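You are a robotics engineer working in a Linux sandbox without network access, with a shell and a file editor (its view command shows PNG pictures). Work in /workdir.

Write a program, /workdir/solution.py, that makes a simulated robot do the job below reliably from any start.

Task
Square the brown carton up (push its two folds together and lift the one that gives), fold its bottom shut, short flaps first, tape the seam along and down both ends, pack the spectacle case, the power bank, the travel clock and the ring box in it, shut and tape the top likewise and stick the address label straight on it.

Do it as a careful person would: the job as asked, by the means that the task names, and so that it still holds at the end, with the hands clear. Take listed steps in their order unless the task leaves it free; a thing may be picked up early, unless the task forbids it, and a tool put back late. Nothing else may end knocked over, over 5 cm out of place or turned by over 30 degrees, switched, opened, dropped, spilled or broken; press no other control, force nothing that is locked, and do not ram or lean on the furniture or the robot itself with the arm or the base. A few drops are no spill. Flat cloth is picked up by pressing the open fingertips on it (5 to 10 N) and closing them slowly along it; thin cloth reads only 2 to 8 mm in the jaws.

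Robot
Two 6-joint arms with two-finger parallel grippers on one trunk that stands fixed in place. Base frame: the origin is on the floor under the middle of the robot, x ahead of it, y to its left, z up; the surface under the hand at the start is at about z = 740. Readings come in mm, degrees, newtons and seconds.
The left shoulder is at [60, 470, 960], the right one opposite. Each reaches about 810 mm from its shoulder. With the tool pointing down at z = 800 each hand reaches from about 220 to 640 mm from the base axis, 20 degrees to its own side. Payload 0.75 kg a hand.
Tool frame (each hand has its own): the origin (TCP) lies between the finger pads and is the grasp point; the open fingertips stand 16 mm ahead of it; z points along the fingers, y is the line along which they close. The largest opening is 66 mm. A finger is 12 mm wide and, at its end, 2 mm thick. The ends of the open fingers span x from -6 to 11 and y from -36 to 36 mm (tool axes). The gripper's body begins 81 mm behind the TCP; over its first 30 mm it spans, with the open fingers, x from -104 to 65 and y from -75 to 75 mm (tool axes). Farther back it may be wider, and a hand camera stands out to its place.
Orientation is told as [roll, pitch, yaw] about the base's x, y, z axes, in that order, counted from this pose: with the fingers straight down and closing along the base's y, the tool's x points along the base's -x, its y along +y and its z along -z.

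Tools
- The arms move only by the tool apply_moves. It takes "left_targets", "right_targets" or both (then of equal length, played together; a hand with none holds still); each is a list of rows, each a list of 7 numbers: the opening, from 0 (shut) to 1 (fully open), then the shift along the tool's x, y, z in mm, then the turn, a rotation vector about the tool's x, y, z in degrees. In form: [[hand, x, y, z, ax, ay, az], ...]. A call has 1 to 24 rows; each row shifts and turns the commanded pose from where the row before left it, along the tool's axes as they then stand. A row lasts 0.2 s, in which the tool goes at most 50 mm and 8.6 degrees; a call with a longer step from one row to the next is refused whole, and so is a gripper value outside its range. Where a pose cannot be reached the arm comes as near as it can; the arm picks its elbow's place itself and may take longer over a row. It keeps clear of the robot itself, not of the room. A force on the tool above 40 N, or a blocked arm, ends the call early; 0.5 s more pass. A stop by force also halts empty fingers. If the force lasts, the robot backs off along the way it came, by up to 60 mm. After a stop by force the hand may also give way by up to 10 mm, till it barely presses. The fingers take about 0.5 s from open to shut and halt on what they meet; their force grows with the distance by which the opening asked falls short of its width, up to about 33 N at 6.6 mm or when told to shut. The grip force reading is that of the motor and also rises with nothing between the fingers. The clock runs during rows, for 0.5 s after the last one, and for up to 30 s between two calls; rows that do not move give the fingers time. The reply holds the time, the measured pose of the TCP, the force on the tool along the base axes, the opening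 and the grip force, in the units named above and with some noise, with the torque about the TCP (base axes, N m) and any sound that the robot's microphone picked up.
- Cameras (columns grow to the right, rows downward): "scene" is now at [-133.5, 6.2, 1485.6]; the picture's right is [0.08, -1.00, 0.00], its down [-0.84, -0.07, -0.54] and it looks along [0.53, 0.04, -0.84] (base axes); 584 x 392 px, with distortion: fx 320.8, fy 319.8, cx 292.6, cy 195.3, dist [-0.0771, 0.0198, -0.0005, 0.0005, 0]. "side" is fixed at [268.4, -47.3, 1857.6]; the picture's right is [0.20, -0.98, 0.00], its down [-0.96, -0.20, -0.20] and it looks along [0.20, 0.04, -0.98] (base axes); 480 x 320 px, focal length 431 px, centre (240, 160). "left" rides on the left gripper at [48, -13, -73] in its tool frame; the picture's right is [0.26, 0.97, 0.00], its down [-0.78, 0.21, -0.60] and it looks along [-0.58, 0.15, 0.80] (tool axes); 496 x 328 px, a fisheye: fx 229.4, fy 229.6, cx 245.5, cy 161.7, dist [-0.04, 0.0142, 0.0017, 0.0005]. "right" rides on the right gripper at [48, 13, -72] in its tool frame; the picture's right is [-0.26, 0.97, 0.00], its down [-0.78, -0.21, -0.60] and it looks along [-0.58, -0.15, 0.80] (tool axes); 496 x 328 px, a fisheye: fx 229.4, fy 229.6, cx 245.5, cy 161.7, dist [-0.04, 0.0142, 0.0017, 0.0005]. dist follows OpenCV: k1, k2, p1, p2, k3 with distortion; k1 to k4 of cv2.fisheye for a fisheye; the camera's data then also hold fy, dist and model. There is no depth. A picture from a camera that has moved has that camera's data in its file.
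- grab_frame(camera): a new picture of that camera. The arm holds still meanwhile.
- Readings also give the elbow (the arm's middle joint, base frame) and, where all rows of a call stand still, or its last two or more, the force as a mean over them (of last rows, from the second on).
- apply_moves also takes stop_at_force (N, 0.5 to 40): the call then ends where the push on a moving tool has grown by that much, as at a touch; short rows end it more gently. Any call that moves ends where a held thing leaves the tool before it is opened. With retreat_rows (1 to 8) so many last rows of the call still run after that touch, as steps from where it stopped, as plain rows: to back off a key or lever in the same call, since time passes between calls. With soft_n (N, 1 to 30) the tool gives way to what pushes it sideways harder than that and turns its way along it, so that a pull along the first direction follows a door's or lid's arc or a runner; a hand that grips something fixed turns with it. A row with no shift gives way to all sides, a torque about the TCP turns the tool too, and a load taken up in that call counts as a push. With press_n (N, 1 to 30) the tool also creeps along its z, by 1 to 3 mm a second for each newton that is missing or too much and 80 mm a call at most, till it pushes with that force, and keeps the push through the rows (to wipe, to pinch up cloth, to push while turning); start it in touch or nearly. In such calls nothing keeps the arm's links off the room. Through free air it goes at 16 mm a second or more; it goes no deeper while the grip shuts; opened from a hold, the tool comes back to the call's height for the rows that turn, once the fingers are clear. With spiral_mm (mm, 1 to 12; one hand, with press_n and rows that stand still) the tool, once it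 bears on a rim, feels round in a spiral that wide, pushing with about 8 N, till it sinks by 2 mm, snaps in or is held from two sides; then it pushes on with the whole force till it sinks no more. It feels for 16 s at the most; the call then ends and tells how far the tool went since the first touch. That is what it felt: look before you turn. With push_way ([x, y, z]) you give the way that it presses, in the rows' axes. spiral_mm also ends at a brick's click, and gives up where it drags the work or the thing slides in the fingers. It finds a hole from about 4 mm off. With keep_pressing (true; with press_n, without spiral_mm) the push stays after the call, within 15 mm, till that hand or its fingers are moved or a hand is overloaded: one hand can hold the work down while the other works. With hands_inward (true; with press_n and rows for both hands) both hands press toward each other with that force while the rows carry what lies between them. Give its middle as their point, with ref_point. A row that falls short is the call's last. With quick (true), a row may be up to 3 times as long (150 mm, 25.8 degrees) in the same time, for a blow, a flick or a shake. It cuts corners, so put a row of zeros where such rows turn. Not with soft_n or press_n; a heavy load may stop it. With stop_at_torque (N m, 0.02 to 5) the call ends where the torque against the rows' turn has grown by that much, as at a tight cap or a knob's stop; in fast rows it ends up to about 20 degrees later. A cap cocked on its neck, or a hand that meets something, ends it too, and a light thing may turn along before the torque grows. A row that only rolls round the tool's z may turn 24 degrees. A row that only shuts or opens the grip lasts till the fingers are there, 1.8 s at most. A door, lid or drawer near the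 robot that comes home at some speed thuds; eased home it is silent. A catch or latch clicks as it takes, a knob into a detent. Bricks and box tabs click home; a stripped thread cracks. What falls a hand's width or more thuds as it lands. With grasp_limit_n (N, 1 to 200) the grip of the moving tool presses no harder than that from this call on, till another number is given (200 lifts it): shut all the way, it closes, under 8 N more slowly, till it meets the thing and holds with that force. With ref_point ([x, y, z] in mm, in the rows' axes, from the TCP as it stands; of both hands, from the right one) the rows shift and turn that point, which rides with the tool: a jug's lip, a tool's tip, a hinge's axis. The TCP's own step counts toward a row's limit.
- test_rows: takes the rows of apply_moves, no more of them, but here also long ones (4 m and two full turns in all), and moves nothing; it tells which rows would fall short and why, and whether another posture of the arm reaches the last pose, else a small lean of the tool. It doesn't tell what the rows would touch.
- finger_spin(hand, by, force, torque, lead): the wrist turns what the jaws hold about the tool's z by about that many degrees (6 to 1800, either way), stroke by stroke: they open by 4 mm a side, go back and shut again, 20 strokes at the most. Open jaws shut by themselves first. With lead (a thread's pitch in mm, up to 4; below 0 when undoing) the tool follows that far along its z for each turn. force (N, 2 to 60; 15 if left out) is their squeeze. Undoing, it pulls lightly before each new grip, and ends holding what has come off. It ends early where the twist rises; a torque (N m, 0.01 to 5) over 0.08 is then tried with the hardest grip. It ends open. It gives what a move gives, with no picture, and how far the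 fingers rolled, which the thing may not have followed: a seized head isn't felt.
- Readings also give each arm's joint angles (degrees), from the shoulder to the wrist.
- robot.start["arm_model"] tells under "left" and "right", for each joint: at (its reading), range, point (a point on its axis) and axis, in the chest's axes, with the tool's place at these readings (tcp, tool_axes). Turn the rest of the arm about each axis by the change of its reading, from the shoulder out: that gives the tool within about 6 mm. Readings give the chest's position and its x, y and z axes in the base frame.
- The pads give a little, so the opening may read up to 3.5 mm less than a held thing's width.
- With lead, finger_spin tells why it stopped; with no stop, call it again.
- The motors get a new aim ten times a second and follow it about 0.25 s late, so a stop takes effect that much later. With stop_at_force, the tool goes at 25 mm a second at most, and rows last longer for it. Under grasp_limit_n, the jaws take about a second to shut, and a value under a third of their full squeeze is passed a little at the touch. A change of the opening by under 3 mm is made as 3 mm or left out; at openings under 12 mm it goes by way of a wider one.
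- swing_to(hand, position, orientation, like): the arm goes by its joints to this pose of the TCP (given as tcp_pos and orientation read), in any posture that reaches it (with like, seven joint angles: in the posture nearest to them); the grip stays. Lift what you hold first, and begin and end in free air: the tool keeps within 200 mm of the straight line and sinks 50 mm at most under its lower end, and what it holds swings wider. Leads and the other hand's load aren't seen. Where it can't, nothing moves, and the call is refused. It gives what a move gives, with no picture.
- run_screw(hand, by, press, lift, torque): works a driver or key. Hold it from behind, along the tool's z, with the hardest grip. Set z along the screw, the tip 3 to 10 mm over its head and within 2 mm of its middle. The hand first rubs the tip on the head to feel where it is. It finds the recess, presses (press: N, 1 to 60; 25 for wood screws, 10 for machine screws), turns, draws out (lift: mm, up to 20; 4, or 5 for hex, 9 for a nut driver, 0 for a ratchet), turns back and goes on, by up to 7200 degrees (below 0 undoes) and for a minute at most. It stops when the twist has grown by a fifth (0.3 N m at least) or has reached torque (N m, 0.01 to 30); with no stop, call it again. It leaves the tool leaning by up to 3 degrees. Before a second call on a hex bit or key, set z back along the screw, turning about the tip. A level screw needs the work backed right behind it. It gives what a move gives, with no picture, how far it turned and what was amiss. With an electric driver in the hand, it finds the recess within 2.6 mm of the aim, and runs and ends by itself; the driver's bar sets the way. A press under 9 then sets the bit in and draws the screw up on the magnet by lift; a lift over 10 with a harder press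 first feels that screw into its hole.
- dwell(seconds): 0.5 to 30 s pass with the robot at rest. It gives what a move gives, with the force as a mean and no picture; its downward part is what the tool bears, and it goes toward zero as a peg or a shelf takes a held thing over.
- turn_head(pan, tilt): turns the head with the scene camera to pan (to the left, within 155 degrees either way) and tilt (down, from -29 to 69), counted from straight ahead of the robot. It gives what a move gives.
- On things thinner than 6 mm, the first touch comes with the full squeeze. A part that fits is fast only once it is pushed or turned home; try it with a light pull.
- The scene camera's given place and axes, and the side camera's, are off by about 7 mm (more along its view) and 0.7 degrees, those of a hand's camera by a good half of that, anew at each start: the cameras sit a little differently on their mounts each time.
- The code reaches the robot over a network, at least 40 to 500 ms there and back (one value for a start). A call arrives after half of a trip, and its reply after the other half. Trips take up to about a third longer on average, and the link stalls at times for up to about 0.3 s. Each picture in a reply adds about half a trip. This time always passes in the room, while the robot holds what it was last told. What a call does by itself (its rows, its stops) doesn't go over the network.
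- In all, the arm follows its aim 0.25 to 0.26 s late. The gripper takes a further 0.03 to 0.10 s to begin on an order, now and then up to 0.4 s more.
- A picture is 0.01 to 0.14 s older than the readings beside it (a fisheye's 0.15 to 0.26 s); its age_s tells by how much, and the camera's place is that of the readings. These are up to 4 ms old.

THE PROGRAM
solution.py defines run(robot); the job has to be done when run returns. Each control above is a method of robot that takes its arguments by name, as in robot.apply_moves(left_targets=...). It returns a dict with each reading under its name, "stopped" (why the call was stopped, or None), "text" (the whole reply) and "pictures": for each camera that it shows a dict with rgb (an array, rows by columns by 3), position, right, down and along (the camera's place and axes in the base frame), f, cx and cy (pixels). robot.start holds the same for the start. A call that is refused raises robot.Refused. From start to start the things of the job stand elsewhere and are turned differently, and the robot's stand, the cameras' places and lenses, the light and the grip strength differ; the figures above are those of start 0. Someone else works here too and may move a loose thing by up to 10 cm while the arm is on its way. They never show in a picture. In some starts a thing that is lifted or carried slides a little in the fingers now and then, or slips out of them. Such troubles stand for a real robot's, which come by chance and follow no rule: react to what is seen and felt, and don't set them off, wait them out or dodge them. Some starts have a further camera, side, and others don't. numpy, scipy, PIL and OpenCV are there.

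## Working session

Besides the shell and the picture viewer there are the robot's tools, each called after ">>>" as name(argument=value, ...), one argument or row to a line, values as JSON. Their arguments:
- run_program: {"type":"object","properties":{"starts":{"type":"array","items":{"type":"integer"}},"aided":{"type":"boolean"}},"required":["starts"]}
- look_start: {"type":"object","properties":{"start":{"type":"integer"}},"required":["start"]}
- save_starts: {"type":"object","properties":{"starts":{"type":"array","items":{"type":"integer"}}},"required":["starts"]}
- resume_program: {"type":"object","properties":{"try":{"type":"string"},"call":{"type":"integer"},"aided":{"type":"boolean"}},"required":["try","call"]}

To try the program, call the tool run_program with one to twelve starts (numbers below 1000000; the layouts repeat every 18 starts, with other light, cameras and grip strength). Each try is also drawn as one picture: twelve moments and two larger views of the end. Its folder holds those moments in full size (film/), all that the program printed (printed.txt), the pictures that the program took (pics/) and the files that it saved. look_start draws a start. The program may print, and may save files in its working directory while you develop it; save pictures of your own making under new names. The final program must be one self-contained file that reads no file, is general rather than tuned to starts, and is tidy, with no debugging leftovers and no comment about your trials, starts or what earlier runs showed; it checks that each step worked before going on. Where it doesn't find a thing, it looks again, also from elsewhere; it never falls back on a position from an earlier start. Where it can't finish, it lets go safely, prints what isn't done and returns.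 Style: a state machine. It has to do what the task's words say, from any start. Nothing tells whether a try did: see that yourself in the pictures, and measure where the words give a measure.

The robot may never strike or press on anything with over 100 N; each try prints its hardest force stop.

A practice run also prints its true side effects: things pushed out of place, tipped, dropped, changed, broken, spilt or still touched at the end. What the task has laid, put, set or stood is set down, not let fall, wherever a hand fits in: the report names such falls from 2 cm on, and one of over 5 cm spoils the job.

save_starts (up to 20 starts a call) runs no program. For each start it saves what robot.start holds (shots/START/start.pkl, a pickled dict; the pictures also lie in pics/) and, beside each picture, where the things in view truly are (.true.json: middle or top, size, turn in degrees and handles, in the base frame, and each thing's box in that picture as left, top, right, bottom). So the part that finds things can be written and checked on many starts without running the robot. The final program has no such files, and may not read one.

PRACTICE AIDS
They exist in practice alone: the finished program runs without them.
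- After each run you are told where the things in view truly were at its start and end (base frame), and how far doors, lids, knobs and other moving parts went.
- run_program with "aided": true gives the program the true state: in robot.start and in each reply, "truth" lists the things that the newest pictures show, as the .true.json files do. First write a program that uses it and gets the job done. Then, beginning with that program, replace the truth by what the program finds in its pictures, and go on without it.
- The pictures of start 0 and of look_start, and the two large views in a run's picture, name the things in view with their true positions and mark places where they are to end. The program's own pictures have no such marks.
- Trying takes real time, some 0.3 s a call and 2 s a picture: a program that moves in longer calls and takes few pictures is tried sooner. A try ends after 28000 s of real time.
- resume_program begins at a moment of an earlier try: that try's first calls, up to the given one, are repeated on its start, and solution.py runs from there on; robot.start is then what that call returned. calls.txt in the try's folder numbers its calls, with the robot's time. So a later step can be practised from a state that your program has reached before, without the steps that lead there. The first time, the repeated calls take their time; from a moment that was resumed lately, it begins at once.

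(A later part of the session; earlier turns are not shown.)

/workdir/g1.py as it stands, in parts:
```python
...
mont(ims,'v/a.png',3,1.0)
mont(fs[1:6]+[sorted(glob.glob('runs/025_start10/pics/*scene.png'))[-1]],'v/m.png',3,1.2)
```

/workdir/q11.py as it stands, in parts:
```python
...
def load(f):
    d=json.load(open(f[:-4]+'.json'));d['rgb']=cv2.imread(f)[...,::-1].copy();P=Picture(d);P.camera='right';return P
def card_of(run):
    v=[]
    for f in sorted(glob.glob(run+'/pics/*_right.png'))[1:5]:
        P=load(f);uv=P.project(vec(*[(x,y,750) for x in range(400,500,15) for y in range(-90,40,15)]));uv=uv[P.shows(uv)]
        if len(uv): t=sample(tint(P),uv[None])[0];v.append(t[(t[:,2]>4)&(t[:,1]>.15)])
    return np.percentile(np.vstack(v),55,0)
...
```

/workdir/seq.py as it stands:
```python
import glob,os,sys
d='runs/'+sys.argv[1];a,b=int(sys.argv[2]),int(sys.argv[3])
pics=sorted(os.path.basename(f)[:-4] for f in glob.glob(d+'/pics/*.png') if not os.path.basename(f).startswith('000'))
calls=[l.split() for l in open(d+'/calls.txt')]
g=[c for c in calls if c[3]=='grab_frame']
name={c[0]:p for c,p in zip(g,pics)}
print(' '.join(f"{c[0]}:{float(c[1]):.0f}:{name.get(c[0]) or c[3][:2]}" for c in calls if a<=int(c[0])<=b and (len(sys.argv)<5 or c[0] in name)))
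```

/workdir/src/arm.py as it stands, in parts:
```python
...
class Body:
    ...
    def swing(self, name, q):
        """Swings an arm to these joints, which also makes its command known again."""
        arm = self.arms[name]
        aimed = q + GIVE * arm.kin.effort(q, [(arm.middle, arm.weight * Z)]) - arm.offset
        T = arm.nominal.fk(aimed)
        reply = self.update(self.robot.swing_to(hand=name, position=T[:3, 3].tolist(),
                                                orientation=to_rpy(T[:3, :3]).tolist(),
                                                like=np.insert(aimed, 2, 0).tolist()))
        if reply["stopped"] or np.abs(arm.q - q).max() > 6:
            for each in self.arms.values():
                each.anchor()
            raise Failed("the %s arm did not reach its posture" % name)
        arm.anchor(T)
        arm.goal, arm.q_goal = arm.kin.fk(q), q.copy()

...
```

>>> run_program(
  starts=[148,149,152,154,159,160,171,186,2718,31415,161803,888887],
)

```text
start 148: the program ran to its end; ended at 1578 s after 649 calls; force stops 0; side effects: none; picture: runs/119_start148/film.png
truly, at the start (base frame, mm): brown carton middle [387.0, 34.0, 742.0], turned -78.0 degrees; spectacle case middle [345.0, 267.0, 757.0], turned -2.0 degrees; brown carton inside top [343.0, 24.0, 828.0], turned -78.0 degrees; power bank middle [529.0, 354.0, 751.0], turned -167.0 degrees; travel clock middle [312.0, 360.0, 753.0], turned 125.0 degrees; ring box middle [584.0, 262.0, 757.0], turned 163.0 degrees; address label middle [674.0, -356.0, 815.0], turned -95.0 degrees; brown carton back bottom flap middle [331.0, -152.0, 752.0], turned to 0.0 degrees (shut 90.0, open 0.0); brown carton front bottom flap middle [295.0, 13.0, 742.0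], turned to 0.0 degrees (shut 90.0, open 0.0); brown carton back wall middle [423.0, -132.0, 752.0], turned to 178.0 degrees (shut 90.0, open 0.0); brown carton left bottom flap middle [291.0, 49.0, 749.0], turned to 0.0 degrees (shut 90.0, open 0.0); brown carton left wall middle [379.0, 68.0, 749.0], turned to 2.0 degrees (shut 90.0, open 0.0); brown carton back top flap middle [514.0, -112.0, 752.0], turned to 0.0 degrees (shut 90.0, open 0.0); brown carton front top flap middle [478.0, 54.0, 742.0], turned to 0.0 degrees (shut 90.0, open 0.0); brown carton left top flap middle [467.0, 87.0, 749.0], turned to 0.0 degrees (shut 90.0, open 0.0); red tape gun middle [402.0, -375.0, 769.0], turned 46.0 degrees
truly, at the end (base frame, mm): brown carton middle [302.0, -155.0, 792.0], turned 143.0 degrees; spectacle case middle [348.0, -79.0, 762.0], turned -128.0 degrees; brown carton inside top [354.0, -86.0, 748.0], turned 143.0 degrees; power bank middle [408.0, -125.0, 758.0], turned 142.0 degrees; travel clock middle [298.0, -41.0, 760.0], turned -128.0 degrees; ring box middle [352.0, -83.0, 796.0], turned 142.0 degrees; address label middle [323.0, -121.0, 845.0], turned -127.0 degrees
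truly, parts that move: brown carton back bottom flap turns from 90 (shut) to 0 (open) degrees: 0 at the start, 0 to 90.3 on the way, 90 at the end; brown carton front bottom flap turns from 90 (shut) to 0 (open) degrees: 0 at the start, 0 to 90.3 on the way, 90 at the end; brown carton back wall turns from 90 (shut) to 0 (open) degrees: 178 at the start, 45 to 178 on the way, 90.5 at the end; brown carton left bottom flap turns from 90 (shut) to 0 (open) degrees: 0 at the start, -0.5 to 148.2 on the way, 89.7 at the end; brown carton left wall turns from 90 (shut) to 0 (open) degrees: 2 at the start, 2 to 135 on the way, 89.5 at the end; brown carton back top flap turns from 90 (shut) to 0 (open) degrees: 0 at the start, -0.6 to 90.3 on the way, 90 at the end; brown carton front top flap turns from 90 (shut) to 0 (open) degrees: 0 at the start, 0 to 90.3 on the way, 90.1 at the end; brown carton left top flap turns from 90 (shut) to 0 (open) degrees: 0 at the start, 0 to 143.7 on the way, 89.9 at the end
all done

start 149: the program ran to its end; ended at 1657 s after 647 calls; force stops 0; side effects: none; picture: runs/119_start149/film.png
truly, at the start (base frame, mm): brown carton middle [464.0, 10.0, 742.0], turned -99.0 degrees; spectacle case middle [405.0, 270.0, 757.0], turned -96.0 degrees; brown carton inside top [420.0, 17.0, 828.0], turned -99.0 degrees; power bank middle [525.0, 428.0, 751.0], turned -51.0 degrees; travel clock middle [404.0, 424.0, 753.0], turned -155.0 degrees; ring box middle [604.0, 244.0, 757.0], turned -149.0 degrees; address label middle [719.0, -375.0, 815.0], turned -99.0 degrees; brown carton back bottom flap middle [344.0, -143.0, 752.0], turned to 0.0 degrees (shut 90.0, open 0.0); brown carton back wall middle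 [436.0, -158.0, 752.0], turned to 178.0 degrees (shut 90.0, open 0.0); brown carton front bottom flap middle [371.0, 25.0, 742.0], turned to 0.0 degrees (shut 90.0, open 0.0); brown carton left bottom flap middle [381.0, 59.0, 749.0], turned to 0.0 degrees (shut 90.0, open 0.0); brown carton left wall middle [469.0, 45.0, 749.0], turned to 2.0 degrees (shut 90.0, open 0.0); brown carton back top flap middle [529.0, -173.0, 752.0], turned to 0.0 degrees (shut 90.0, open 0.0); brown carton front top flap middle [556.0, -5.0, 742.0], turned to 0.0 degrees (shut 90.0, open 0.0); brown carton left top flap middle [558.0, 30.0, 749.0], turned to 0.0 degrees (shut 90.0, open 0.0); red tape gun middle [504.0, -379.0, 769.0], turned 48.0 degrees
truly, at the end (base frame, mm): brown carton middle [312.0, -160.0, 792.0], turned 144.0 degrees; spectacle case middle [354.0, -83.0, 762.0], turned -126.0 degrees; brown carton inside top [362.0, -90.0, 748.0], turned 144.0 degrees; power bank middle [416.0, -126.0, 758.0], turned 143.0 degrees; travel clock middle [304.0, -43.0, 760.0], turned -37.0 degrees; ring box middle [359.0, -83.0, 796.0], turned -125.0 degrees; address label middle [329.0, -124.0, 845.0], turned -126.0 degrees
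truly, parts that move: brown carton back bottom flap turns from 90 (shut) to 0 (open) degrees: 0 at the start, 0 to 90.4 on the way, 90 at the end; brown carton back wall turns from 90 (shut) to 0 (open) degrees: 178 at the start, 45.3 to 178 on the way, 90.2 at the end; brown carton front bottom flap turns from 90 (shut) to 0 (open) degrees: 0 at the start, 0 to 90.4 on the way, 90 at the end; brown carton left bottom flap turns from 90 (shut) to 0 (open) degrees: 0 at the start, -1.2 to 148.6 on the way, 89.7 at the end; brown carton left wall turns from 90 (shut) to 0 (open) degrees: 2 at the start, 2 to 134.7 on the way, 89.9 at the end; brown carton back top flap turns from 90 (shut) to 0 (open) degrees: 0 at the start, -0.2 to 90.3 on the way, 90 at the end; brown carton front top flap turns from 90 (shut) to 0 (open) degrees: 0 at the start, -0.1 to 90.3 on the way, 90.1 at the end; brown carton left top flap turns from 90 (shut) to 0 (open) degrees: 0 at the start, -0.5 to 143.7 on the way, 89.8 at the end
all done

start 152: the program ran to its end; ended at 1426 s after 647 calls; force stops 0; side effects: none; picture: runs/119_start152/film.png
truly, at the start (base frame, mm): brown carton middle [445.0, 45.0, 742.0], turned -90.0 degrees; spectacle case middle [420.0, 237.0, 757.0], turned -177.0 degrees; brown carton inside top [400.0, 45.0, 828.0], turned -90.0 degrees; power bank middle [536.0, 343.0, 751.0], turned -146.0 degrees; travel clock middle [435.0, 325.0, 753.0], turned 49.0 degrees; ring box middle [555.0, 246.0, 757.0], turned 29.0 degrees; address label middle [605.0, -410.0, 815.0], turned -90.0 degrees; brown carton back bottom flap middle [351.0, -125.0, 752.0], turned to 0.0 degrees (shut 90.0, open 0.0); brown carton front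 bottom flap middle [351.0, 45.0, 742.0], turned to 0.0 degrees (shut 90.0, open 0.0); brown carton left bottom flap middle [355.0, 80.0, 749.0], turned to 0.0 degrees (shut 90.0, open 0.0); brown carton back wall middle [445.0, -125.0, 752.0], turned to 178.0 degrees (shut 90.0, open 0.0); brown carton left wall middle [445.0, 80.0, 749.0], turned to 2.0 degrees (shut 90.0, open 0.0); brown carton left top flap middle [535.0, 80.0, 749.0], turned to 0.0 degrees (shut 90.0, open 0.0); brown carton back top flap middle [539.0, -125.0, 752.0], turned to 0.0 degrees (shut 90.0, open 0.0); brown carton front top flap middle [539.0, 45.0, 742.0], turned to 0.0 degrees (shut 90.0, open 0.0); red tape gun middle [411.0, -396.0, 769.0], turned 45.0 degrees
truly, at the end (base frame, mm): brown carton middle [313.0, -158.0, 792.0], turned 144.0 degrees; spectacle case middle [353.0, -87.0, 762.0], turned -125.0 degrees; brown carton inside top [364.0, -87.0, 748.0], turned 144.0 degrees; power bank middle [417.0, -127.0, 758.0], turned 142.0 degrees; travel clock middle [307.0, -47.0, 760.0], turned 142.0 degrees; ring box middle [360.0, -88.0, 796.0], turned -37.0 degrees; address label middle [337.0, -125.0, 845.0], turned -126.0 degrees
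truly, parts that move: brown carton back bottom flap turns from 90 (shut) to 0 (open) degrees: 0 at the start, 0 to 90.3 on the way, 90 at the end; brown carton front bottom flap turns from 90 (shut) to 0 (open) degrees: 0 at the start, 0 to 90.3 on the way, 90 at the end; brown carton left bottom flap turns from 90 (shut) to 0 (open) degrees: 0 at the start, -0.6 to 148.2 on the way, 89.7 at the end; brown carton back wall turns from 90 (shut) to 0 (open) degrees: 178 at the start, 45.1 to 178 on the way, 90.9 at the end; brown carton left wall turns from 90 (shut) to 0 (open) degrees: 2 at the start, 2 to 134.9 on the way, 89.1 at the end; brown carton left top flap turns from 90 (shut) to 0 (open) degrees: 0 at the start, -0.9 to 143.7 on the way, 89.9 at the end; brown carton back top flap turns from 90 (shut) to 0 (open) degrees: 0 at the start, -1.1 to 90.3 on the way, 90 at the end; brown carton front top flap turns from 90 (shut) to 0 (open) degrees: 0 at the start, -0.2 to 90.3 on the way, 90.1 at the end
all done

start 154: the program ran to its end; ended at 1428 s after 632 calls; force stops 0; side effects: none; picture: runs/119_start154/film.png
truly, at the start (base frame, mm): brown carton middle [445.0, 45.0, 742.0], turned -90.0 degrees; spectacle case middle [487.0, 369.0, 757.0], turned -67.0 degrees; brown carton inside top [400.0, 45.0, 828.0], turned -90.0 degrees; power bank middle [599.0, 281.0, 751.0], turned -61.0 degrees; travel clock middle [296.0, 381.0, 753.0], turned -83.0 degrees; ring box middle [384.0, 406.0, 757.0], turned -53.0 degrees; address label middle [605.0, -410.0, 815.0], turned -90.0 degrees; brown carton back bottom flap middle [351.0, -125.0, 752.0], turned to 0.0 degrees (shut 90.0, open 0.0); brown carton front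 bottom flap middle [351.0, 45.0, 742.0], turned to 0.0 degrees (shut 90.0, open 0.0); brown carton left bottom flap middle [355.0, 80.0, 749.0], turned to 0.0 degrees (shut 90.0, open 0.0); brown carton back wall middle [445.0, -125.0, 752.0], turned to 178.0 degrees (shut 90.0, open 0.0); brown carton left wall middle [445.0, 80.0, 749.0], turned to 2.0 degrees (shut 90.0, open 0.0); brown carton back top flap middle [539.0, -125.0, 752.0], turned to 0.0 degrees (shut 90.0, open 0.0); brown carton front top flap middle [539.0, 45.0, 742.0], turned to 0.0 degrees (shut 90.0, open 0.0); brown carton left top flap middle [535.0, 80.0, 749.0], turned to 0.0 degrees (shut 90.0, open 0.0); red tape gun middle [411.0, -396.0, 769.0], turned 45.0 degrees
truly, at the end (base frame, mm): brown carton middle [309.0, -156.0, 792.0], turned 142.0 degrees; spectacle case middle [356.0, -81.0, 762.0], turned -129.0 degrees; brown carton inside top [363.0, -88.0, 748.0], turned 142.0 degrees; power bank middle [415.0, -127.0, 758.0], turned -39.0 degrees; travel clock middle [306.0, -40.0, 760.0], turned -39.0 degrees; ring box middle [360.0, -84.0, 796.0], turned -127.0 degrees; address label middle [329.0, -121.0, 845.0], turned -128.0 degrees
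truly, parts that move: brown carton back bottom flap turns from 90 (shut) to 0 (open) degrees: 0 at the start, 0 to 90.3 on the way, 90 at the end; brown carton front bottom flap turns from 90 (shut) to 0 (open) degrees: 0 at the start, 0 to 90.3 on the way, 90 at the end; brown carton left bottom flap turns from 90 (shut) to 0 (open) degrees: 0 at the start, -1 to 148.4 on the way, 89.7 at the end; brown carton back wall turns from 90 (shut) to 0 (open) degrees: 178 at the start, 45.6 to 178 on the way, 90.5 at the end; brown carton left wall turns from 90 (shut) to 0 (open) degrees: 2 at the start, 2 to 134.4 on the way, 89.5 at the end; brown carton back top flap turns from 90 (shut) to 0 (open) degrees: 0 at the start, -0.6 to 90.4 on the way, 90 at the end; brown carton front top flap turns from 90 (shut) to 0 (open) degrees: 0 at the start, 0 to 90.4 on the way, 90.2 at the end; brown carton left top flap turns from 90 (shut) to 0 (open) degrees: 0 at the start, -0.8 to 143.7 on the way, 89.9 at the end
all done

start 159: the program ran to its end; ended at 1473 s after 668 calls; force stops 0; side effects: none; picture: runs/119_start159/film.png
truly, at the start (base frame, mm): brown carton middle [475.0, 44.0, 742.0], turned -93.0 degrees; spectacle case middle [385.0, 235.0, 757.0], turned 4.0 degrees; brown carton inside top [430.0, 46.0, 828.0], turned -93.0 degrees; power bank middle [444.0, 336.0, 751.0], turned 128.0 degrees; travel clock middle [307.0, 336.0, 753.0], turned -113.0 degrees; ring box middle [608.0, 263.0, 757.0], turned -150.0 degrees; address label middle [640.0, -454.0, 815.0], turned -72.0 degrees; brown carton back bottom flap middle [374.0, -121.0, 752.0], turned to 0.0 degrees (shut 90.0, open 0.0); brown carton back wall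 middle [467.0, -125.0, 752.0], turned to 178.0 degrees (shut 90.0, open 0.0); brown carton front bottom flap middle [381.0, 48.0, 742.0], turned to 0.0 degrees (shut 90.0, open 0.0); brown carton left bottom flap middle [387.0, 83.0, 749.0], turned to 0.0 degrees (shut 90.0, open 0.0); brown carton back top flap middle [561.0, -130.0, 752.0], turned to 0.0 degrees (shut 90.0, open 0.0); brown carton left wall middle [477.0, 79.0, 749.0], turned to 2.0 degrees (shut 90.0, open 0.0); brown carton left top flap middle [566.0, 75.0, 749.0], turned to 0.0 degrees (shut 90.0, open 0.0); brown carton front top flap middle [569.0, 40.0, 742.0], turned to 0.0 degrees (shut 90.0, open 0.0); red tape gun middle [437.0, -402.0, 769.0], turned 56.0 degrees
truly, at the end (base frame, mm): brown carton middle [311.0, -155.0, 792.0], turned 144.0 degrees; spectacle case middle [353.0, -83.0, 762.0], turned -126.0 degrees; brown carton inside top [362.0, -85.0, 748.0], turned 144.0 degrees; power bank middle [417.0, -126.0, 758.0], turned -36.0 degrees; travel clock middle [306.0, -43.0, 760.0], turned -36.0 degrees; ring box middle [360.0, -83.0, 796.0], turned -125.0 degrees; address label middle [332.0, -121.0, 845.0], turned -126.0 degrees
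truly, parts that move: brown carton back bottom flap turns from 90 (shut) to 0 (open) degrees: 0 at the start, 0 to 90.3 on the way, 90 at the end; brown carton back wall turns from 90 (shut) to 0 (open) degrees: 178 at the start, 45 to 178 on the way, 89.9 at the end; brown carton front bottom flap turns from 90 (shut) to 0 (open) degrees: 0 at the start, 0 to 90.3 on the way, 90 at the end; brown carton left bottom flap turns from 90 (shut) to 0 (open) degrees: 0 at the start, -1.1 to 147.8 on the way, 89.7 at the end; brown carton back top flap turns from 90 (shut) to 0 (open) degrees: 0 at the start, -0.2 to 90.3 on the way, 90 at the end; brown carton left wall turns from 90 (shut) to 0 (open) degrees: 2 at the start, 2 to 135 on the way, 90.1 at the end; brown carton left top flap turns from 90 (shut) to 0 (open) degrees: 0 at the start, -0.6 to 143.7 on the way, 89.9 at the end; brown carton front top flap turns from 90 (shut) to 0 (open) degrees: 0 at the start, 0 to 90.3 on the way, 90.1 at the end
all done

start 160: the program ran to its end; ended at 1586 s after 676 calls; force stops 0; side effects: none; picture: runs/119_start160/film.png
truly, at the start (base frame, mm): brown carton middle [358.0, 44.0, 742.0], turned -73.0 degrees; spectacle case middle [378.0, 264.0, 757.0], turned -9.0 degrees; brown carton inside top [316.0, 31.0, 828.0], turned -73.0 degrees; power bank middle [550.0, 306.0, 751.0], turned -95.0 degrees; travel clock middle [504.0, 435.0, 753.0], turned 115.0 degrees; ring box middle [411.0, 352.0, 757.0], turned -120.0 degrees; address label middle [659.0, -383.0, 815.0], turned -85.0 degrees; brown carton front bottom flap middle [268.0, 17.0, 742.0], turned to 0.0 degrees (shut 90.0, open 0.0); brown carton left bottom flap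 middle [262.0, 52.0, 749.0], turned to 0.0 degrees (shut 90.0, open 0.0); brown carton back bottom flap middle [317.0, -146.0, 752.0], turned to 0.0 degrees (shut 90.0, open 0.0); brown carton left wall middle [348.0, 78.0, 749.0], turned to 2.0 degrees (shut 90.0, open 0.0); brown carton back wall middle [407.0, -119.0, 752.0], turned to 178.0 degrees (shut 90.0, open 0.0); brown carton front top flap middle [448.0, 71.0, 742.0], turned to 0.0 degrees (shut 90.0, open 0.0); brown carton left top flap middle [434.0, 104.0, 749.0], turned to 0.0 degrees (shut 90.0, open 0.0); brown carton back top flap middle [497.0, -92.0, 752.0], turned to 0.0 degrees (shut 90.0, open 0.0); red tape gun middle [438.0, -425.0, 769.0], turned 58.0 degrees
truly, at the end (base frame, mm): brown carton middle [308.0, -153.0, 792.0], turned 142.0 degrees; spectacle case middle [358.0, -78.0, 762.0], turned -129.0 degrees; brown carton inside top [361.0, -85.0, 748.0], turned 142.0 degrees; power bank middle [416.0, -124.0, 758.0], turned 141.0 degrees; travel clock middle [305.0, -40.0, 760.0], turned -129.0 degrees; ring box middle [360.0, -83.0, 796.0], turned 142.0 degrees; address label middle [332.0, -116.0, 845.0], turned -128.0 degrees
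truly, parts that move: brown carton front bottom flap turns from 90 (shut) to 0 (open) degrees: 0 at the start, 0 to 90.3 on the way, 90 at the end; brown carton left bottom flap turns from 90 (shut) to 0 (open) degrees: 0 at the start, -1.2 to 148.2 on the way, 89.7 at the end; brown carton back bottom flap turns from 90 (shut) to 0 (open) degrees: 0 at the start, 0 to 90.3 on the way, 90 at the end; brown carton left wall turns from 90 (shut) to 0 (open) degrees: 2 at the start, 2 to 135 on the way, 89.4 at the end; brown carton back wall turns from 90 (shut) to 0 (open) degrees: 178 at the start, 45 to 178 on the way, 90.6 at the end; brown carton front top flap turns from 90 (shut) to 0 (open) degrees: 0 at the start, 0 to 90.3 on the way, 90.2 at the end; brown carton left top flap turns from 90 (shut) to 0 (open) degrees: 0 at the start, -0.3 to 143.7 on the way, 89.9 at the end; brown carton back top flap turns from 90 (shut) to 0 (open) degrees: 0 at the start, -0.5 to 90.3 on the way, 90.1 at the end
all done

start 171: the program ran to its end; ended at 1516 s after 671 calls; force stops 0; side effects: none; picture: runs/119_start171/film.png
truly, at the start (base frame, mm): spectacle case middle [321.0, 231.0, 757.0], turned 5.0 degrees; brown carton inside top [405.0, 49.0, 828.0], turned -111.0 degrees; power bank middle [402.0, 361.0, 751.0], turned -115.0 degrees; travel clock middle [252.0, 315.0, 753.0], turned 88.0 degrees; ring box middle [290.0, 455.0, 757.0], turned -1.0 degrees; address label middle [566.0, -449.0, 815.0], turned -92.0 degrees; brown carton back bottom flap middle [300.0, -93.0, 752.0], turned to 0.0 degrees (shut 90.0, open 0.0); brown carton back wall middle [387.0, -126.0, 752.0], turned to 178.0 degrees (shut 90.0,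 open 0.0); brown carton front bottom flap middle [359.0, 66.0, 742.0], turned to 0.0 degrees (shut 90.0, open 0.0); brown carton back top flap middle [475.0, -159.0, 752.0], turned to 0.0 degrees (shut 90.0, open 0.0); brown carton left bottom flap middle [375.0, 98.0, 749.0], turned to 0.0 degrees (shut 90.0, open 0.0); brown carton left wall middle [459.0, 66.0, 749.0], turned to 2.0 degrees (shut 90.0, open 0.0); brown carton front top flap middle [535.0, 0.0, 742.0], turned to 0.0 degrees (shut 90.0, open 0.0); brown carton left top flap middle [544.0, 34.0, 749.0], turned to 0.0 degrees (shut 90.0, open 0.0); red tape gun middle [370.0, -443.0, 769.0], turned 53.0 degrees; carton leaflet middle [742.0, 13.0, 873.0], turned -81.0 degrees
truly, at the end (base frame, mm): brown carton middle [311.0, -156.0, 792.0], turned 142.0 degrees; spectacle case middle [359.0, -80.0, 762.0], turned -128.0 degrees; brown carton inside top [364.0, -87.0, 748.0], turned 142.0 degrees; power bank middle [419.0, -128.0, 758.0], turned 142.0 degrees; travel clock middle [308.0, -41.0, 760.0], turned 52.0 degrees; ring box middle [362.0, -82.0, 796.0], turned -128.0 degrees; address label middle [336.0, -125.0, 845.0], turned -129.0 degrees
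truly, parts that move: brown carton back bottom flap turns from 90 (shut) to 0 (open) degrees: 0 at the start, 0 to 90.3 on the way, 90 at the end; brown carton back wall turns from 90 (shut) to 0 (open) degrees: 178 at the start, 46.6 to 178 on the way, 90.3 at the end; brown carton front bottom flap turns from 90 (shut) to 0 (open) degrees: 0 at the start, 0 to 90.3 on the way, 90 at the end; brown carton back top flap turns from 90 (shut) to 0 (open) degrees: 0 at the start, -1.2 to 90.3 on the way, 90.1 at the end; brown carton left bottom flap turns from 90 (shut) to 0 (open) degrees: 0 at the start, -0.9 to 147.8 on the way, 89.7 at the end; brown carton left wall turns from 90 (shut) to 0 (open) degrees: 2 at the start, 2 to 133.4 on the way, 89.7 at the end; brown carton front top flap turns from 90 (shut) to 0 (open) degrees: 0 at the start, -0.1 to 90.3 on the way, 90.1 at the end; brown carton left top flap turns from 90 (shut) to 0 (open) degrees: 0 at the start, -1.1 to 143.8 on the way, 89.8 at the end
all done

start 186: the program ran to its end; ended at 1619 s after 682 calls; force stops 0; side effects: none; picture: runs/119_start186/film.png
truly, at the start (base frame, mm): brown carton middle [445.0, 45.0, 742.0], turned -90.0 degrees; spectacle case middle [370.0, 235.0, 757.0], turned -2.0 degrees; brown carton inside top [400.0, 45.0, 828.0], turned -90.0 degrees; power bank middle [542.0, 338.0, 751.0], turned -18.0 degrees; travel clock middle [447.0, 411.0, 753.0], turned -180.0 degrees; ring box middle [301.0, 352.0, 757.0], turned -109.0 degrees; address label middle [605.0, -410.0, 815.0], turned -90.0 degrees; brown carton back bottom flap middle [351.0, -125.0, 752.0], turned to 0.0 degrees (shut 90.0, open 0.0); brown carton front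 bottom flap middle [351.0, 45.0, 742.0], turned to 0.0 degrees (shut 90.0, open 0.0); brown carton left bottom flap middle [355.0, 80.0, 749.0], turned to 0.0 degrees (shut 90.0, open 0.0); brown carton back wall middle [445.0, -125.0, 752.0], turned to 178.0 degrees (shut 90.0, open 0.0); brown carton left wall middle [445.0, 80.0, 749.0], turned to 2.0 degrees (shut 90.0, open 0.0); brown carton back top flap middle [539.0, -125.0, 752.0], turned to 0.0 degrees (shut 90.0, open 0.0); brown carton front top flap middle [539.0, 45.0, 742.0], turned to 0.0 degrees (shut 90.0, open 0.0); brown carton left top flap middle [535.0, 80.0, 749.0], turned to 0.0 degrees (shut 90.0, open 0.0); red tape gun middle [411.0, -396.0, 769.0], turned 45.0 degrees
truly, at the end (base frame, mm): brown carton middle [310.0, -157.0, 792.0], turned 143.0 degrees; spectacle case middle [356.0, -81.0, 762.0], turned -129.0 degrees; brown carton inside top [362.0, -88.0, 748.0], turned 143.0 degrees; power bank middle [416.0, -127.0, 758.0], turned 142.0 degrees; travel clock middle [307.0, -45.0, 760.0], turned -128.0 degrees; ring box middle [360.0, -84.0, 796.0], turned 142.0 degrees; address label middle [332.0, -121.0, 845.0], turned -129.0 degrees
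truly, parts that move: brown carton back bottom flap turns from 90 (shut) to 0 (open) degrees: 0 at the start, 0 to 90.3 on the way, 90 at the end; brown carton front bottom flap turns from 90 (shut) to 0 (open) degrees: 0 at the start, 0 to 90.3 on the way, 90 at the end; brown carton left bottom flap turns from 90 (shut) to 0 (open) degrees: 0 at the start, -1.4 to 148.1 on the way, 89.7 at the end; brown carton back wall turns from 90 (shut) to 0 (open) degrees: 178 at the start, 45.4 to 178 on the way, 90.4 at the end; brown carton left wall turns from 90 (shut) to 0 (open) degrees: 2 at the start, 2 to 134.6 on the way, 89.6 at the end; brown carton back top flap turns from 90 (shut) to 0 (open) degrees: 0 at the start, -1.5 to 90.3 on the way, 90 at the end; brown carton front top flap turns from 90 (shut) to 0 (open) degrees: 0 at the start, 0 to 90.3 on the way, 89.9 at the end; brown carton left top flap turns from 90 (shut) to 0 (open) degrees: 0 at the start, 0 to 143.7 on the way, 89.7 at the end
all done

start 2718: the program ran to its end; ended at 1495 s after 653 calls; force stops 0; side effects: none; picture: runs/119_start2718/film.png
truly, at the start (base frame, mm): spectacle case middle [312.0, 275.0, 757.0], turned -97.0 degrees; brown carton inside top [432.0, 23.0, 828.0], turned -95.0 degrees; power bank middle [462.0, 357.0, 751.0], turned 173.0 degrees; travel clock middle [353.0, 469.0, 753.0], turned 147.0 degrees; ring box middle [418.0, 224.0, 757.0], turned -161.0 degrees; address label middle [642.0, -410.0, 815.0], turned -60.0 degrees; brown carton back bottom flap middle [369.0, -142.0, 752.0], turned to 0.0 degrees (shut 90.0, open 0.0); brown carton left bottom flap middle [389.0, 62.0, 749.0], turned to 0.0 degrees (shut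 90.0, open 0.0); brown carton front bottom flap middle [383.0, 27.0, 742.0], turned to 0.0 degrees (shut 90.0, open 0.0); brown carton left wall middle [479.0, 54.0, 749.0], turned to 2.0 degrees (shut 90.0, open 0.0); brown carton back wall middle [462.0, -150.0, 752.0], turned to 178.0 degrees (shut 90.0, open 0.0); brown carton left top flap middle [569.0, 47.0, 749.0], turned to 0.0 degrees (shut 90.0, open 0.0); brown carton front top flap middle [570.0, 12.0, 742.0], turned to 0.0 degrees (shut 90.0, open 0.0); brown carton back top flap middle [556.0, -157.0, 752.0], turned to 0.0 degrees (shut 90.0, open 0.0); red tape gun middle [421.0, -398.0, 769.0], turned 49.0 degrees
truly, at the end (base frame, mm): brown carton middle [310.0, -158.0, 792.0], turned 145.0 degrees; spectacle case middle [354.0, -80.0, 762.0], turned -127.0 degrees; brown carton inside top [360.0, -87.0, 748.0], turned 145.0 degrees; power bank middle [416.0, -120.0, 758.0], turned -36.0 degrees; travel clock middle [302.0, -41.0, 760.0], turned -128.0 degrees; ring box middle [357.0, -81.0, 796.0], turned 144.0 degrees; address label middle [329.0, -120.0, 845.0], turned -125.0 degrees
truly, parts that move: brown carton back bottom flap turns from 90 (shut) to 0 (open) degrees: 0 at the start, 0 to 90.3 on the way, 90 at the end; brown carton left bottom flap turns from 90 (shut) to 0 (open) degrees: 0 at the start, -0.7 to 148.9 on the way, 89.7 at the end; brown carton front bottom flap turns from 90 (shut) to 0 (open) degrees: 0 at the start, 0 to 90.3 on the way, 90 at the end; brown carton left wall turns from 90 (shut) to 0 (open) degrees: 2 at the start, 2 to 134 on the way, 89.2 at the end; brown carton back wall turns from 90 (shut) to 0 (open) degrees: 178 at the start, 46 to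 178 on the way, 90.8 at the end; brown carton left top flap turns from 90 (shut) to 0 (open) degrees: 0 at the start, -0.5 to 143.7 on the way, 89.9 at the end; brown carton front top flap turns from 90 (shut) to 0 (open) degrees: 0 at the start, -0.2 to 90.3 on the way, 90.1 at the end; brown carton back top flap turns from 90 (shut) to 0 (open) degrees: 0 at the start, -1.5 to 90.3 on the way, 90 at the end
all done

start 31415: the program ran to its end; ended at 1425 s after 631 calls; force stops 0; side effects: none; picture: runs/119_start31415/film.png
truly, at the start (base frame, mm): spectacle case middle [405.0, 270.0, 757.0], turned -96.0 degrees; brown carton inside top [420.0, 17.0, 828.0], turned -99.0 degrees; power bank middle [525.0, 428.0, 751.0], turned -51.0 degrees; travel clock middle [404.0, 424.0, 753.0], turned -155.0 degrees; ring box middle [604.0, 244.0, 757.0], turned -149.0 degrees; address label middle [719.0, -375.0, 815.0], turned -99.0 degrees; brown carton back bottom flap middle [344.0, -143.0, 752.0], turned to 0.0 degrees (shut 90.0, open 0.0); brown carton front bottom flap middle [371.0, 25.0, 742.0], turned to 0.0 degrees (shut 90.0, open 0.0); brown carton left bottom flap middle [381.0, 59.0, 749.0], turned to 0.0 degrees (shut 90.0, open 0.0); brown carton back wall middle [436.0, -158.0, 752.0], turned to 178.0 degrees (shut 90.0, open 0.0); brown carton left wall middle [469.0, 45.0, 749.0], turned to 2.0 degrees (shut 90.0, open 0.0); brown carton back top flap middle [529.0, -173.0, 752.0], turned to 0.0 degrees (shut 90.0, open 0.0); brown carton front top flap middle [556.0, -5.0, 742.0], turned to 0.0 degrees (shut 90.0, open 0.0); brown carton left top flap middle [558.0, 30.0, 749.0], turned to 0.0 degrees (shut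 90.0, open 0.0)
truly, at the end (base frame, mm): brown carton middle [314.0, -162.0, 792.0], turned 144.0 degrees; spectacle case middle [357.0, -85.0, 762.0], turned -127.0 degrees; brown carton inside top [365.0, -92.0, 748.0], turned 144.0 degrees; power bank middle [417.0, -127.0, 758.0], turned 143.0 degrees; travel clock middle [305.0, -47.0, 760.0], turned -36.0 degrees; ring box middle [361.0, -88.0, 796.0], turned -126.0 degrees; address label middle [336.0, -124.0, 845.0], turned -126.0 degrees
truly, parts that move: brown carton back bottom flap turns from 90 (shut) to 0 (open) degrees: 0 at the start, 0 to 90.3 on the way, 90 at the end; brown carton front bottom flap turns from 90 (shut) to 0 (open) degrees: 0 at the start, 0 to 90.3 on the way, 90 at the end; brown carton left bottom flap turns from 90 (shut) to 0 (open) degrees: 0 at the start, -0.6 to 147.5 on the way, 89.7 at the end; brown carton back wall turns from 90 (shut) to 0 (open) degrees: 178 at the start, 45 to 178 on the way, 90.8 at the end; brown carton left wall turns from 90 (shut) to 0 (open) degrees: 2 at the start, 2 to 135 on the way, 89.2 at the end; brown carton back top flap turns from 90 (shut) to 0 (open) degrees: 0 at the start, -0.8 to 90.3 on the way, 90 at the end; brown carton front top flap turns from 90 (shut) to 0 (open) degrees: 0 at the start, 0 to 90.3 on the way, 90.1 at the end; brown carton left top flap turns from 90 (shut) to 0 (open) degrees: 0 at the start, -0.4 to 143.6 on the way, 89.8 at the end
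all done

start 161803: the program ran to its end; ended at 1411 s after 635 calls; force stops 0; side effects: none; picture: runs/119_start161803/film.png
truly, at the start (base frame, mm): brown carton middle [445.0, 45.0, 742.0], turned -90.0 degrees; spectacle case middle [370.0, 235.0, 757.0], turned -2.0 degrees; brown carton inside top [400.0, 45.0, 828.0], turned -90.0 degrees; power bank middle [486.0, 354.0, 751.0], turned -85.0 degrees; travel clock middle [381.0, 326.0, 753.0], turned 92.0 degrees; ring box middle [322.0, 421.0, 757.0], turned 148.0 degrees; address label middle [605.0, -410.0, 815.0], turned -90.0 degrees; brown carton back bottom flap middle [351.0, -125.0, 752.0], turned to 0.0 degrees (shut 90.0, open 0.0); brown carton front bottom flap middle [351.0, 45.0, 742.0], turned to 0.0 degrees (shut 90.0, open 0.0); brown carton left bottom flap middle [355.0, 80.0, 749.0], turned to 0.0 degrees (shut 90.0, open 0.0); brown carton back wall middle [445.0, -125.0, 752.0], turned to 178.0 degrees (shut 90.0, open 0.0); brown carton left wall middle [445.0, 80.0, 749.0], turned to 2.0 degrees (shut 90.0, open 0.0); brown carton back top flap middle [539.0, -125.0, 752.0], turned to 0.0 degrees (shut 90.0, open 0.0); brown carton front top flap middle [539.0, 45.0, 742.0], turned to 0.0 degrees (shut 90.0, open 0.0); brown carton left top flap middle [535.0, 80.0, 749.0], turned to 0.0 degrees (shut 90.0, open 0.0); red tape gun middle [411.0, -396.0, 769.0], turned 45.0 degrees
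truly, at the end (base frame, mm): brown carton middle [310.0, -156.0, 792.0], turned 143.0 degrees; spectacle case middle [355.0, -83.0, 762.0], turned -128.0 degrees; brown carton inside top [362.0, -86.0, 748.0], turned 143.0 degrees; power bank middle [417.0, -126.0, 758.0], turned 143.0 degrees; travel clock middle [304.0, -41.0, 760.0], turned -128.0 degrees; ring box middle [359.0, -84.0, 796.0], turned 53.0 degrees; address label middle [331.0, -121.0, 845.0], turned -127.0 degrees
truly, parts that move: brown carton back bottom flap turns from 90 (shut) to 0 (open) degrees: 0 at the start, 0 to 90.3 on the way, 90 at the end; brown carton front bottom flap turns from 90 (shut) to 0 (open) degrees: 0 at the start, 0 to 90.3 on the way, 90 at the end; brown carton left bottom flap turns from 90 (shut) to 0 (open) degrees: 0 at the start, -0.1 to 148.3 on the way, 89.7 at the end; brown carton back wall turns from 90 (shut) to 0 (open) degrees: 178 at the start, 45.7 to 178 on the way, 90.3 at the end; brown carton left wall turns from 90 (shut) to 0 (open) degrees: 2 at the start, 2 to 134.3 on the way, 89.7 at the end; brown carton back top flap turns from 90 (shut) to 0 (open) degrees: 0 at the start, -0.1 to 90.3 on the way, 90 at the end; brown carton front top flap turns from 90 (shut) to 0 (open) degrees: 0 at the start, 0 to 90.3 on the way, 90.2 at the end; brown carton left top flap turns from 90 (shut) to 0 (open) degrees: 0 at the start, -0.6 to 143.7 on the way, 89.9 at the end
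all done

start 888887: the program ran to its end; ended at 1463 s after 673 calls; force stops 0; side effects: none; picture: runs/119_start888887/film.png
truly, at the start (base frame, mm): brown carton middle [444.0, 19.0, 742.0], turned -103.0 degrees; spectacle case middle [384.0, 227.0, 757.0], turned 4.0 degrees; brown carton inside top [401.0, 29.0, 828.0], turned -103.0 degrees; power bank middle [574.0, 305.0, 751.0], turned -85.0 degrees; travel clock middle [377.0, 359.0, 753.0], turned 136.0 degrees; ring box middle [468.0, 337.0, 757.0], turned 85.0 degrees; address label middle [703.0, -361.0, 815.0], turned -117.0 degrees; brown carton back bottom flap middle [315.0, -126.0, 752.0], turned to 0.0 degrees (shut 90.0, open 0.0); brown carton front bottom flap middle [353.0, 39.0, 742.0], turned to 0.0 degrees (shut 90.0, open 0.0); brown carton back wall middle [407.0, -147.0, 752.0], turned to 178.0 degrees (shut 90.0, open 0.0); brown carton left bottom flap middle [364.0, 73.0, 749.0], turned to 0.0 degrees (shut 90.0, open 0.0); brown carton left wall middle [452.0, 53.0, 749.0], turned to 2.0 degrees (shut 90.0, open 0.0); brown carton left top flap middle [540.0, 33.0, 749.0], turned to 0.0 degrees (shut 90.0, open 0.0); brown carton back top flap middle [498.0, -168.0, 752.0], turned to 0.0 degrees (shut 90.0, open 0.0); brown carton front top flap middle [536.0, -2.0, 742.0], turned to 0.0 degrees (shut 90.0, open 0.0)
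truly, at the end (base frame, mm): brown carton middle [310.0, -155.0, 792.0], turned 144.0 degrees; spectacle case middle [355.0, -77.0, 762.0], turned -127.0 degrees; brown carton inside top [361.0, -85.0, 748.0], turned 144.0 degrees; power bank middle [415.0, -120.0, 758.0], turned -38.0 degrees; travel clock middle [300.0, -36.0, 760.0], turned -128.0 degrees; ring box middle [355.0, -77.0, 796.0], turned 54.0 degrees; address label middle [329.0, -119.0, 845.0], turned -126.0 degrees
truly, parts that move: brown carton back bottom flap turns from 90 (shut) to 0 (open) degrees: 0 at the start, 0 to 90.3 on the way, 90 at the end; brown carton front bottom flap turns from 90 (shut) to 0 (open) degrees: 0 at the start, 0 to 90.3 on the way, 90 at the end; brown carton back wall turns from 90 (shut) to 0 (open) degrees: 178 at the start, 45 to 178 on the way, 90.8 at the end; brown carton left bottom flap turns from 90 (shut) to 0 (open) degrees: 0 at the start, -0.2 to 148.1 on the way, 89.7 at the end; brown carton left wall turns from 90 (shut) to 0 (open) degrees: 2 at the start, 2 to 135 on the way, 89.2 at the end; brown carton left top flap turns from 90 (shut) to 0 (open) degrees: 0 at the start, -0.5 to 143.6 on the way, 89.8 at the end; brown carton back top flap turns from 90 (shut) to 0 (open) degrees: 0 at the start, -0.6 to 90.3 on the way, 90.1 at the end; brown carton front top flap turns from 90 (shut) to 0 (open) degrees: 0 at the start, 0 to 90.3 on the way, 90.1 at the end
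take_good: the travel clock was moved
all done
```

```bash
cd /workdir && cat > tapepics.py <<'E'
import sys,glob,json,cv2,numpy as np
runs=sorted(glob.glob('runs/%s_start*'%sys.argv[1]),key=lambda r:int(r.split('start')[1]))
rows=[]
for r in runs:
    P=sorted(glob.glob(r+'/pics/*.png'),key=lambda f:int(f.split('/')[-1].split('_')[0]));cells=[]
    for i,f in enumerate(P):
        if f.endswith('right.png') and P[i-1].endswith('scene.png') and P[i-2].endswith('scene.png') and i>8:
            d=json.load(open(f[:-4]+'.json'));p=np.array(d['position'])
            if np.hypot(p[0]-570,p[1]+240)<60 and p[2]<1060:
                s=cv2.imread(P[i-1]);y=155 if p[2]>990 else 165
                cells+=[cv2.resize(s[y-10:y+120,255:395],(210,195),interpolation=cv2.INTER_CUBIC),cv2.resize(cv2.imread(f)[0:328,70:426],(210,195),interpolation=cv2.INTER_AREA)]
    n=len(cells);cells=(cells+[np.zeros((195,210,3),'uint8')]*4)[:4]
    e=cv2.imread(sorted(glob.glob(r+'/film/*.png'))[-1]);h,w=e.shape[:2];k=w/584
    cells.append(cv2.resize(e[int(150*k):int(280*k),int(255*k):int(500*k)],(368,195),interpolation=cv2.INTER_CUBIC))
    row=np.hstack(cells);cv2.putText(row,r.split('start')[1]+('' if n==4 else ' n=%d'%n),(3,16),0,.55,(0,255,255),2);rows.append(row)
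cv2.imwrite('v.png',np.vstack(rows[:6]));len(rows)>6 and cv2.imwrite('v2.png',np.vstack(rows[6:]))
E
python tapepics.py 119
```

```text
(no output)
```

View /workdir/v.png

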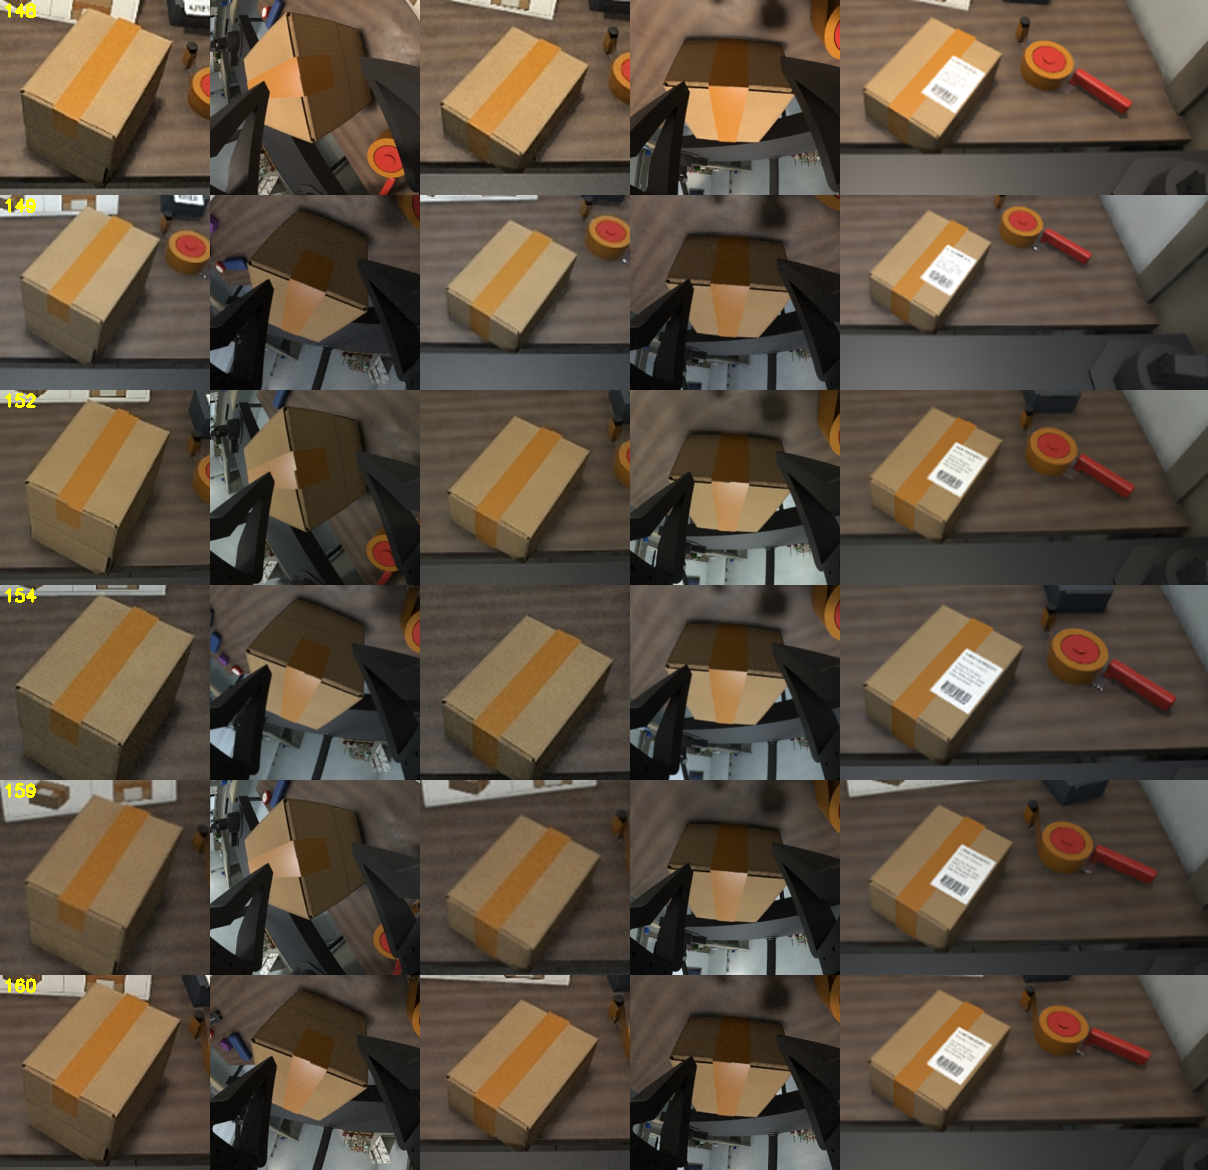

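View /workdir/v2.png

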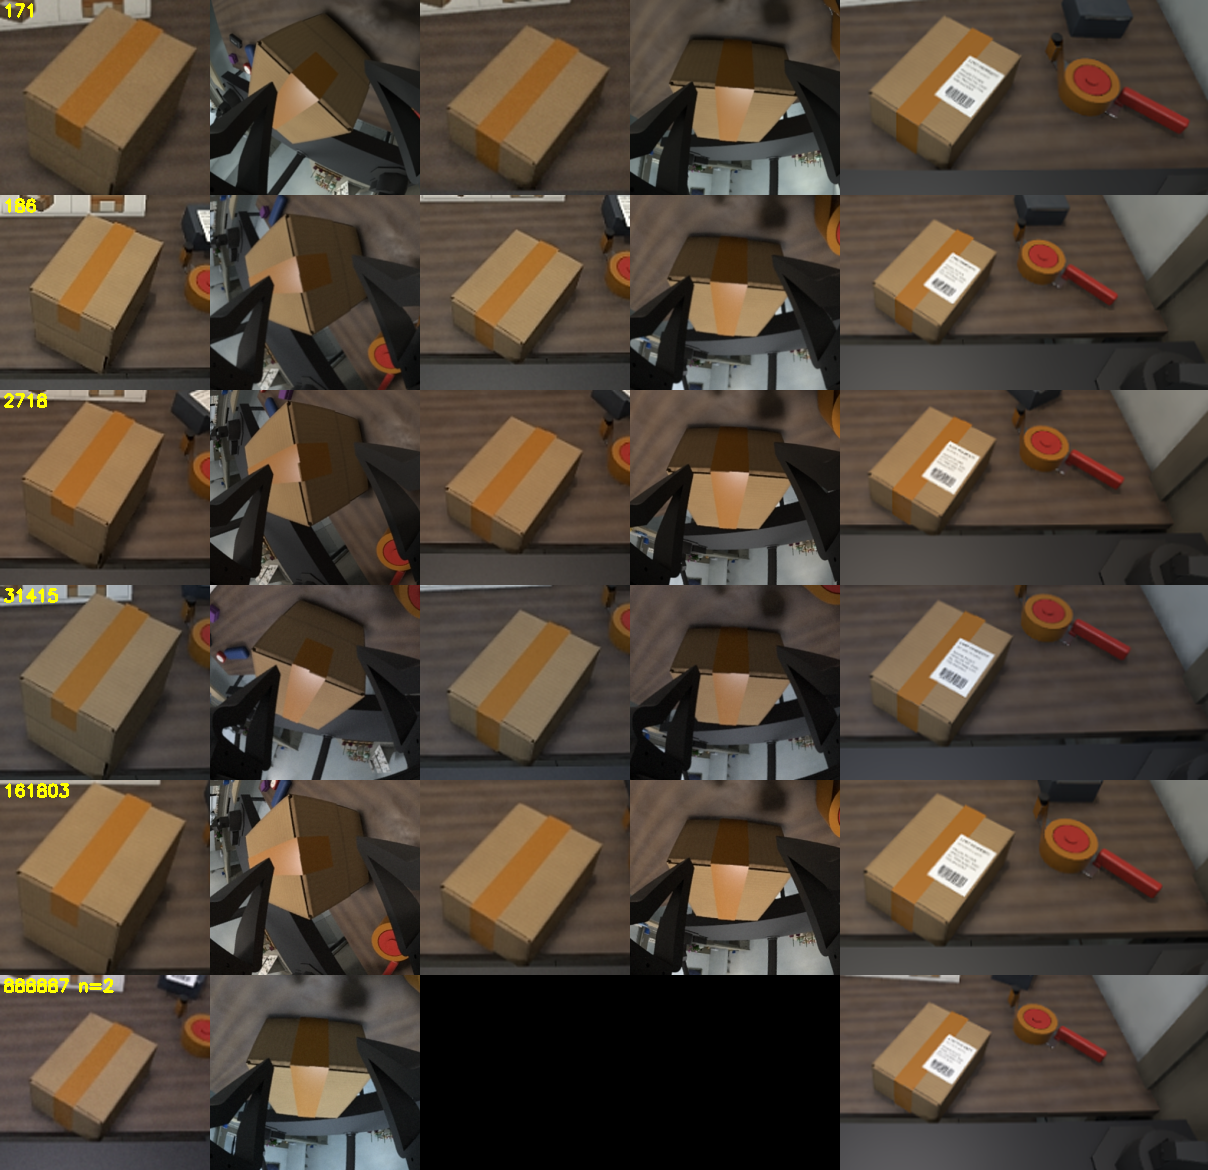

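```bash
cd /workdir && python seq.py 119_start888887 250 520 p
```

```text
257:596:293_right 267:619:304_scene 268:620:305_scene 272:630:309_right 277:646:314_scene 289:671:326_scene 295:688:332_scene 316:734:354_scene 317:734:355_scene 318:734:356_scene 319:735:357_scene 324:745:362_left 327:749:365_left 340:774:379_left 341:774:380_scene 353:801:392_scene 354:801:393_scene 355:802:394_scene 359:810:398_left 362:813:401_left 378:845:418_left 379:845:419_scene 393:874:433_scene 394:874:434_scene 395:875:435_scene 400:884:440_left 403:887:443_left 408:896:448_scene 409:897:449_scene 410:897:450_scene 415:906:455_left 418:909:458_left 431:937:471_left 432:937:472_scene 443:962:483_scene 444:963:484_scene 445:963:485_scene 449:970:489_left 452:974:492_left 466:999:506_left 467:999:507_scene 478:1023:518_scene 481:1031:521_scene 494:1057:534_scene 497:1065:537_scene 514:1110:554_scene 517:1117:557_scene
```

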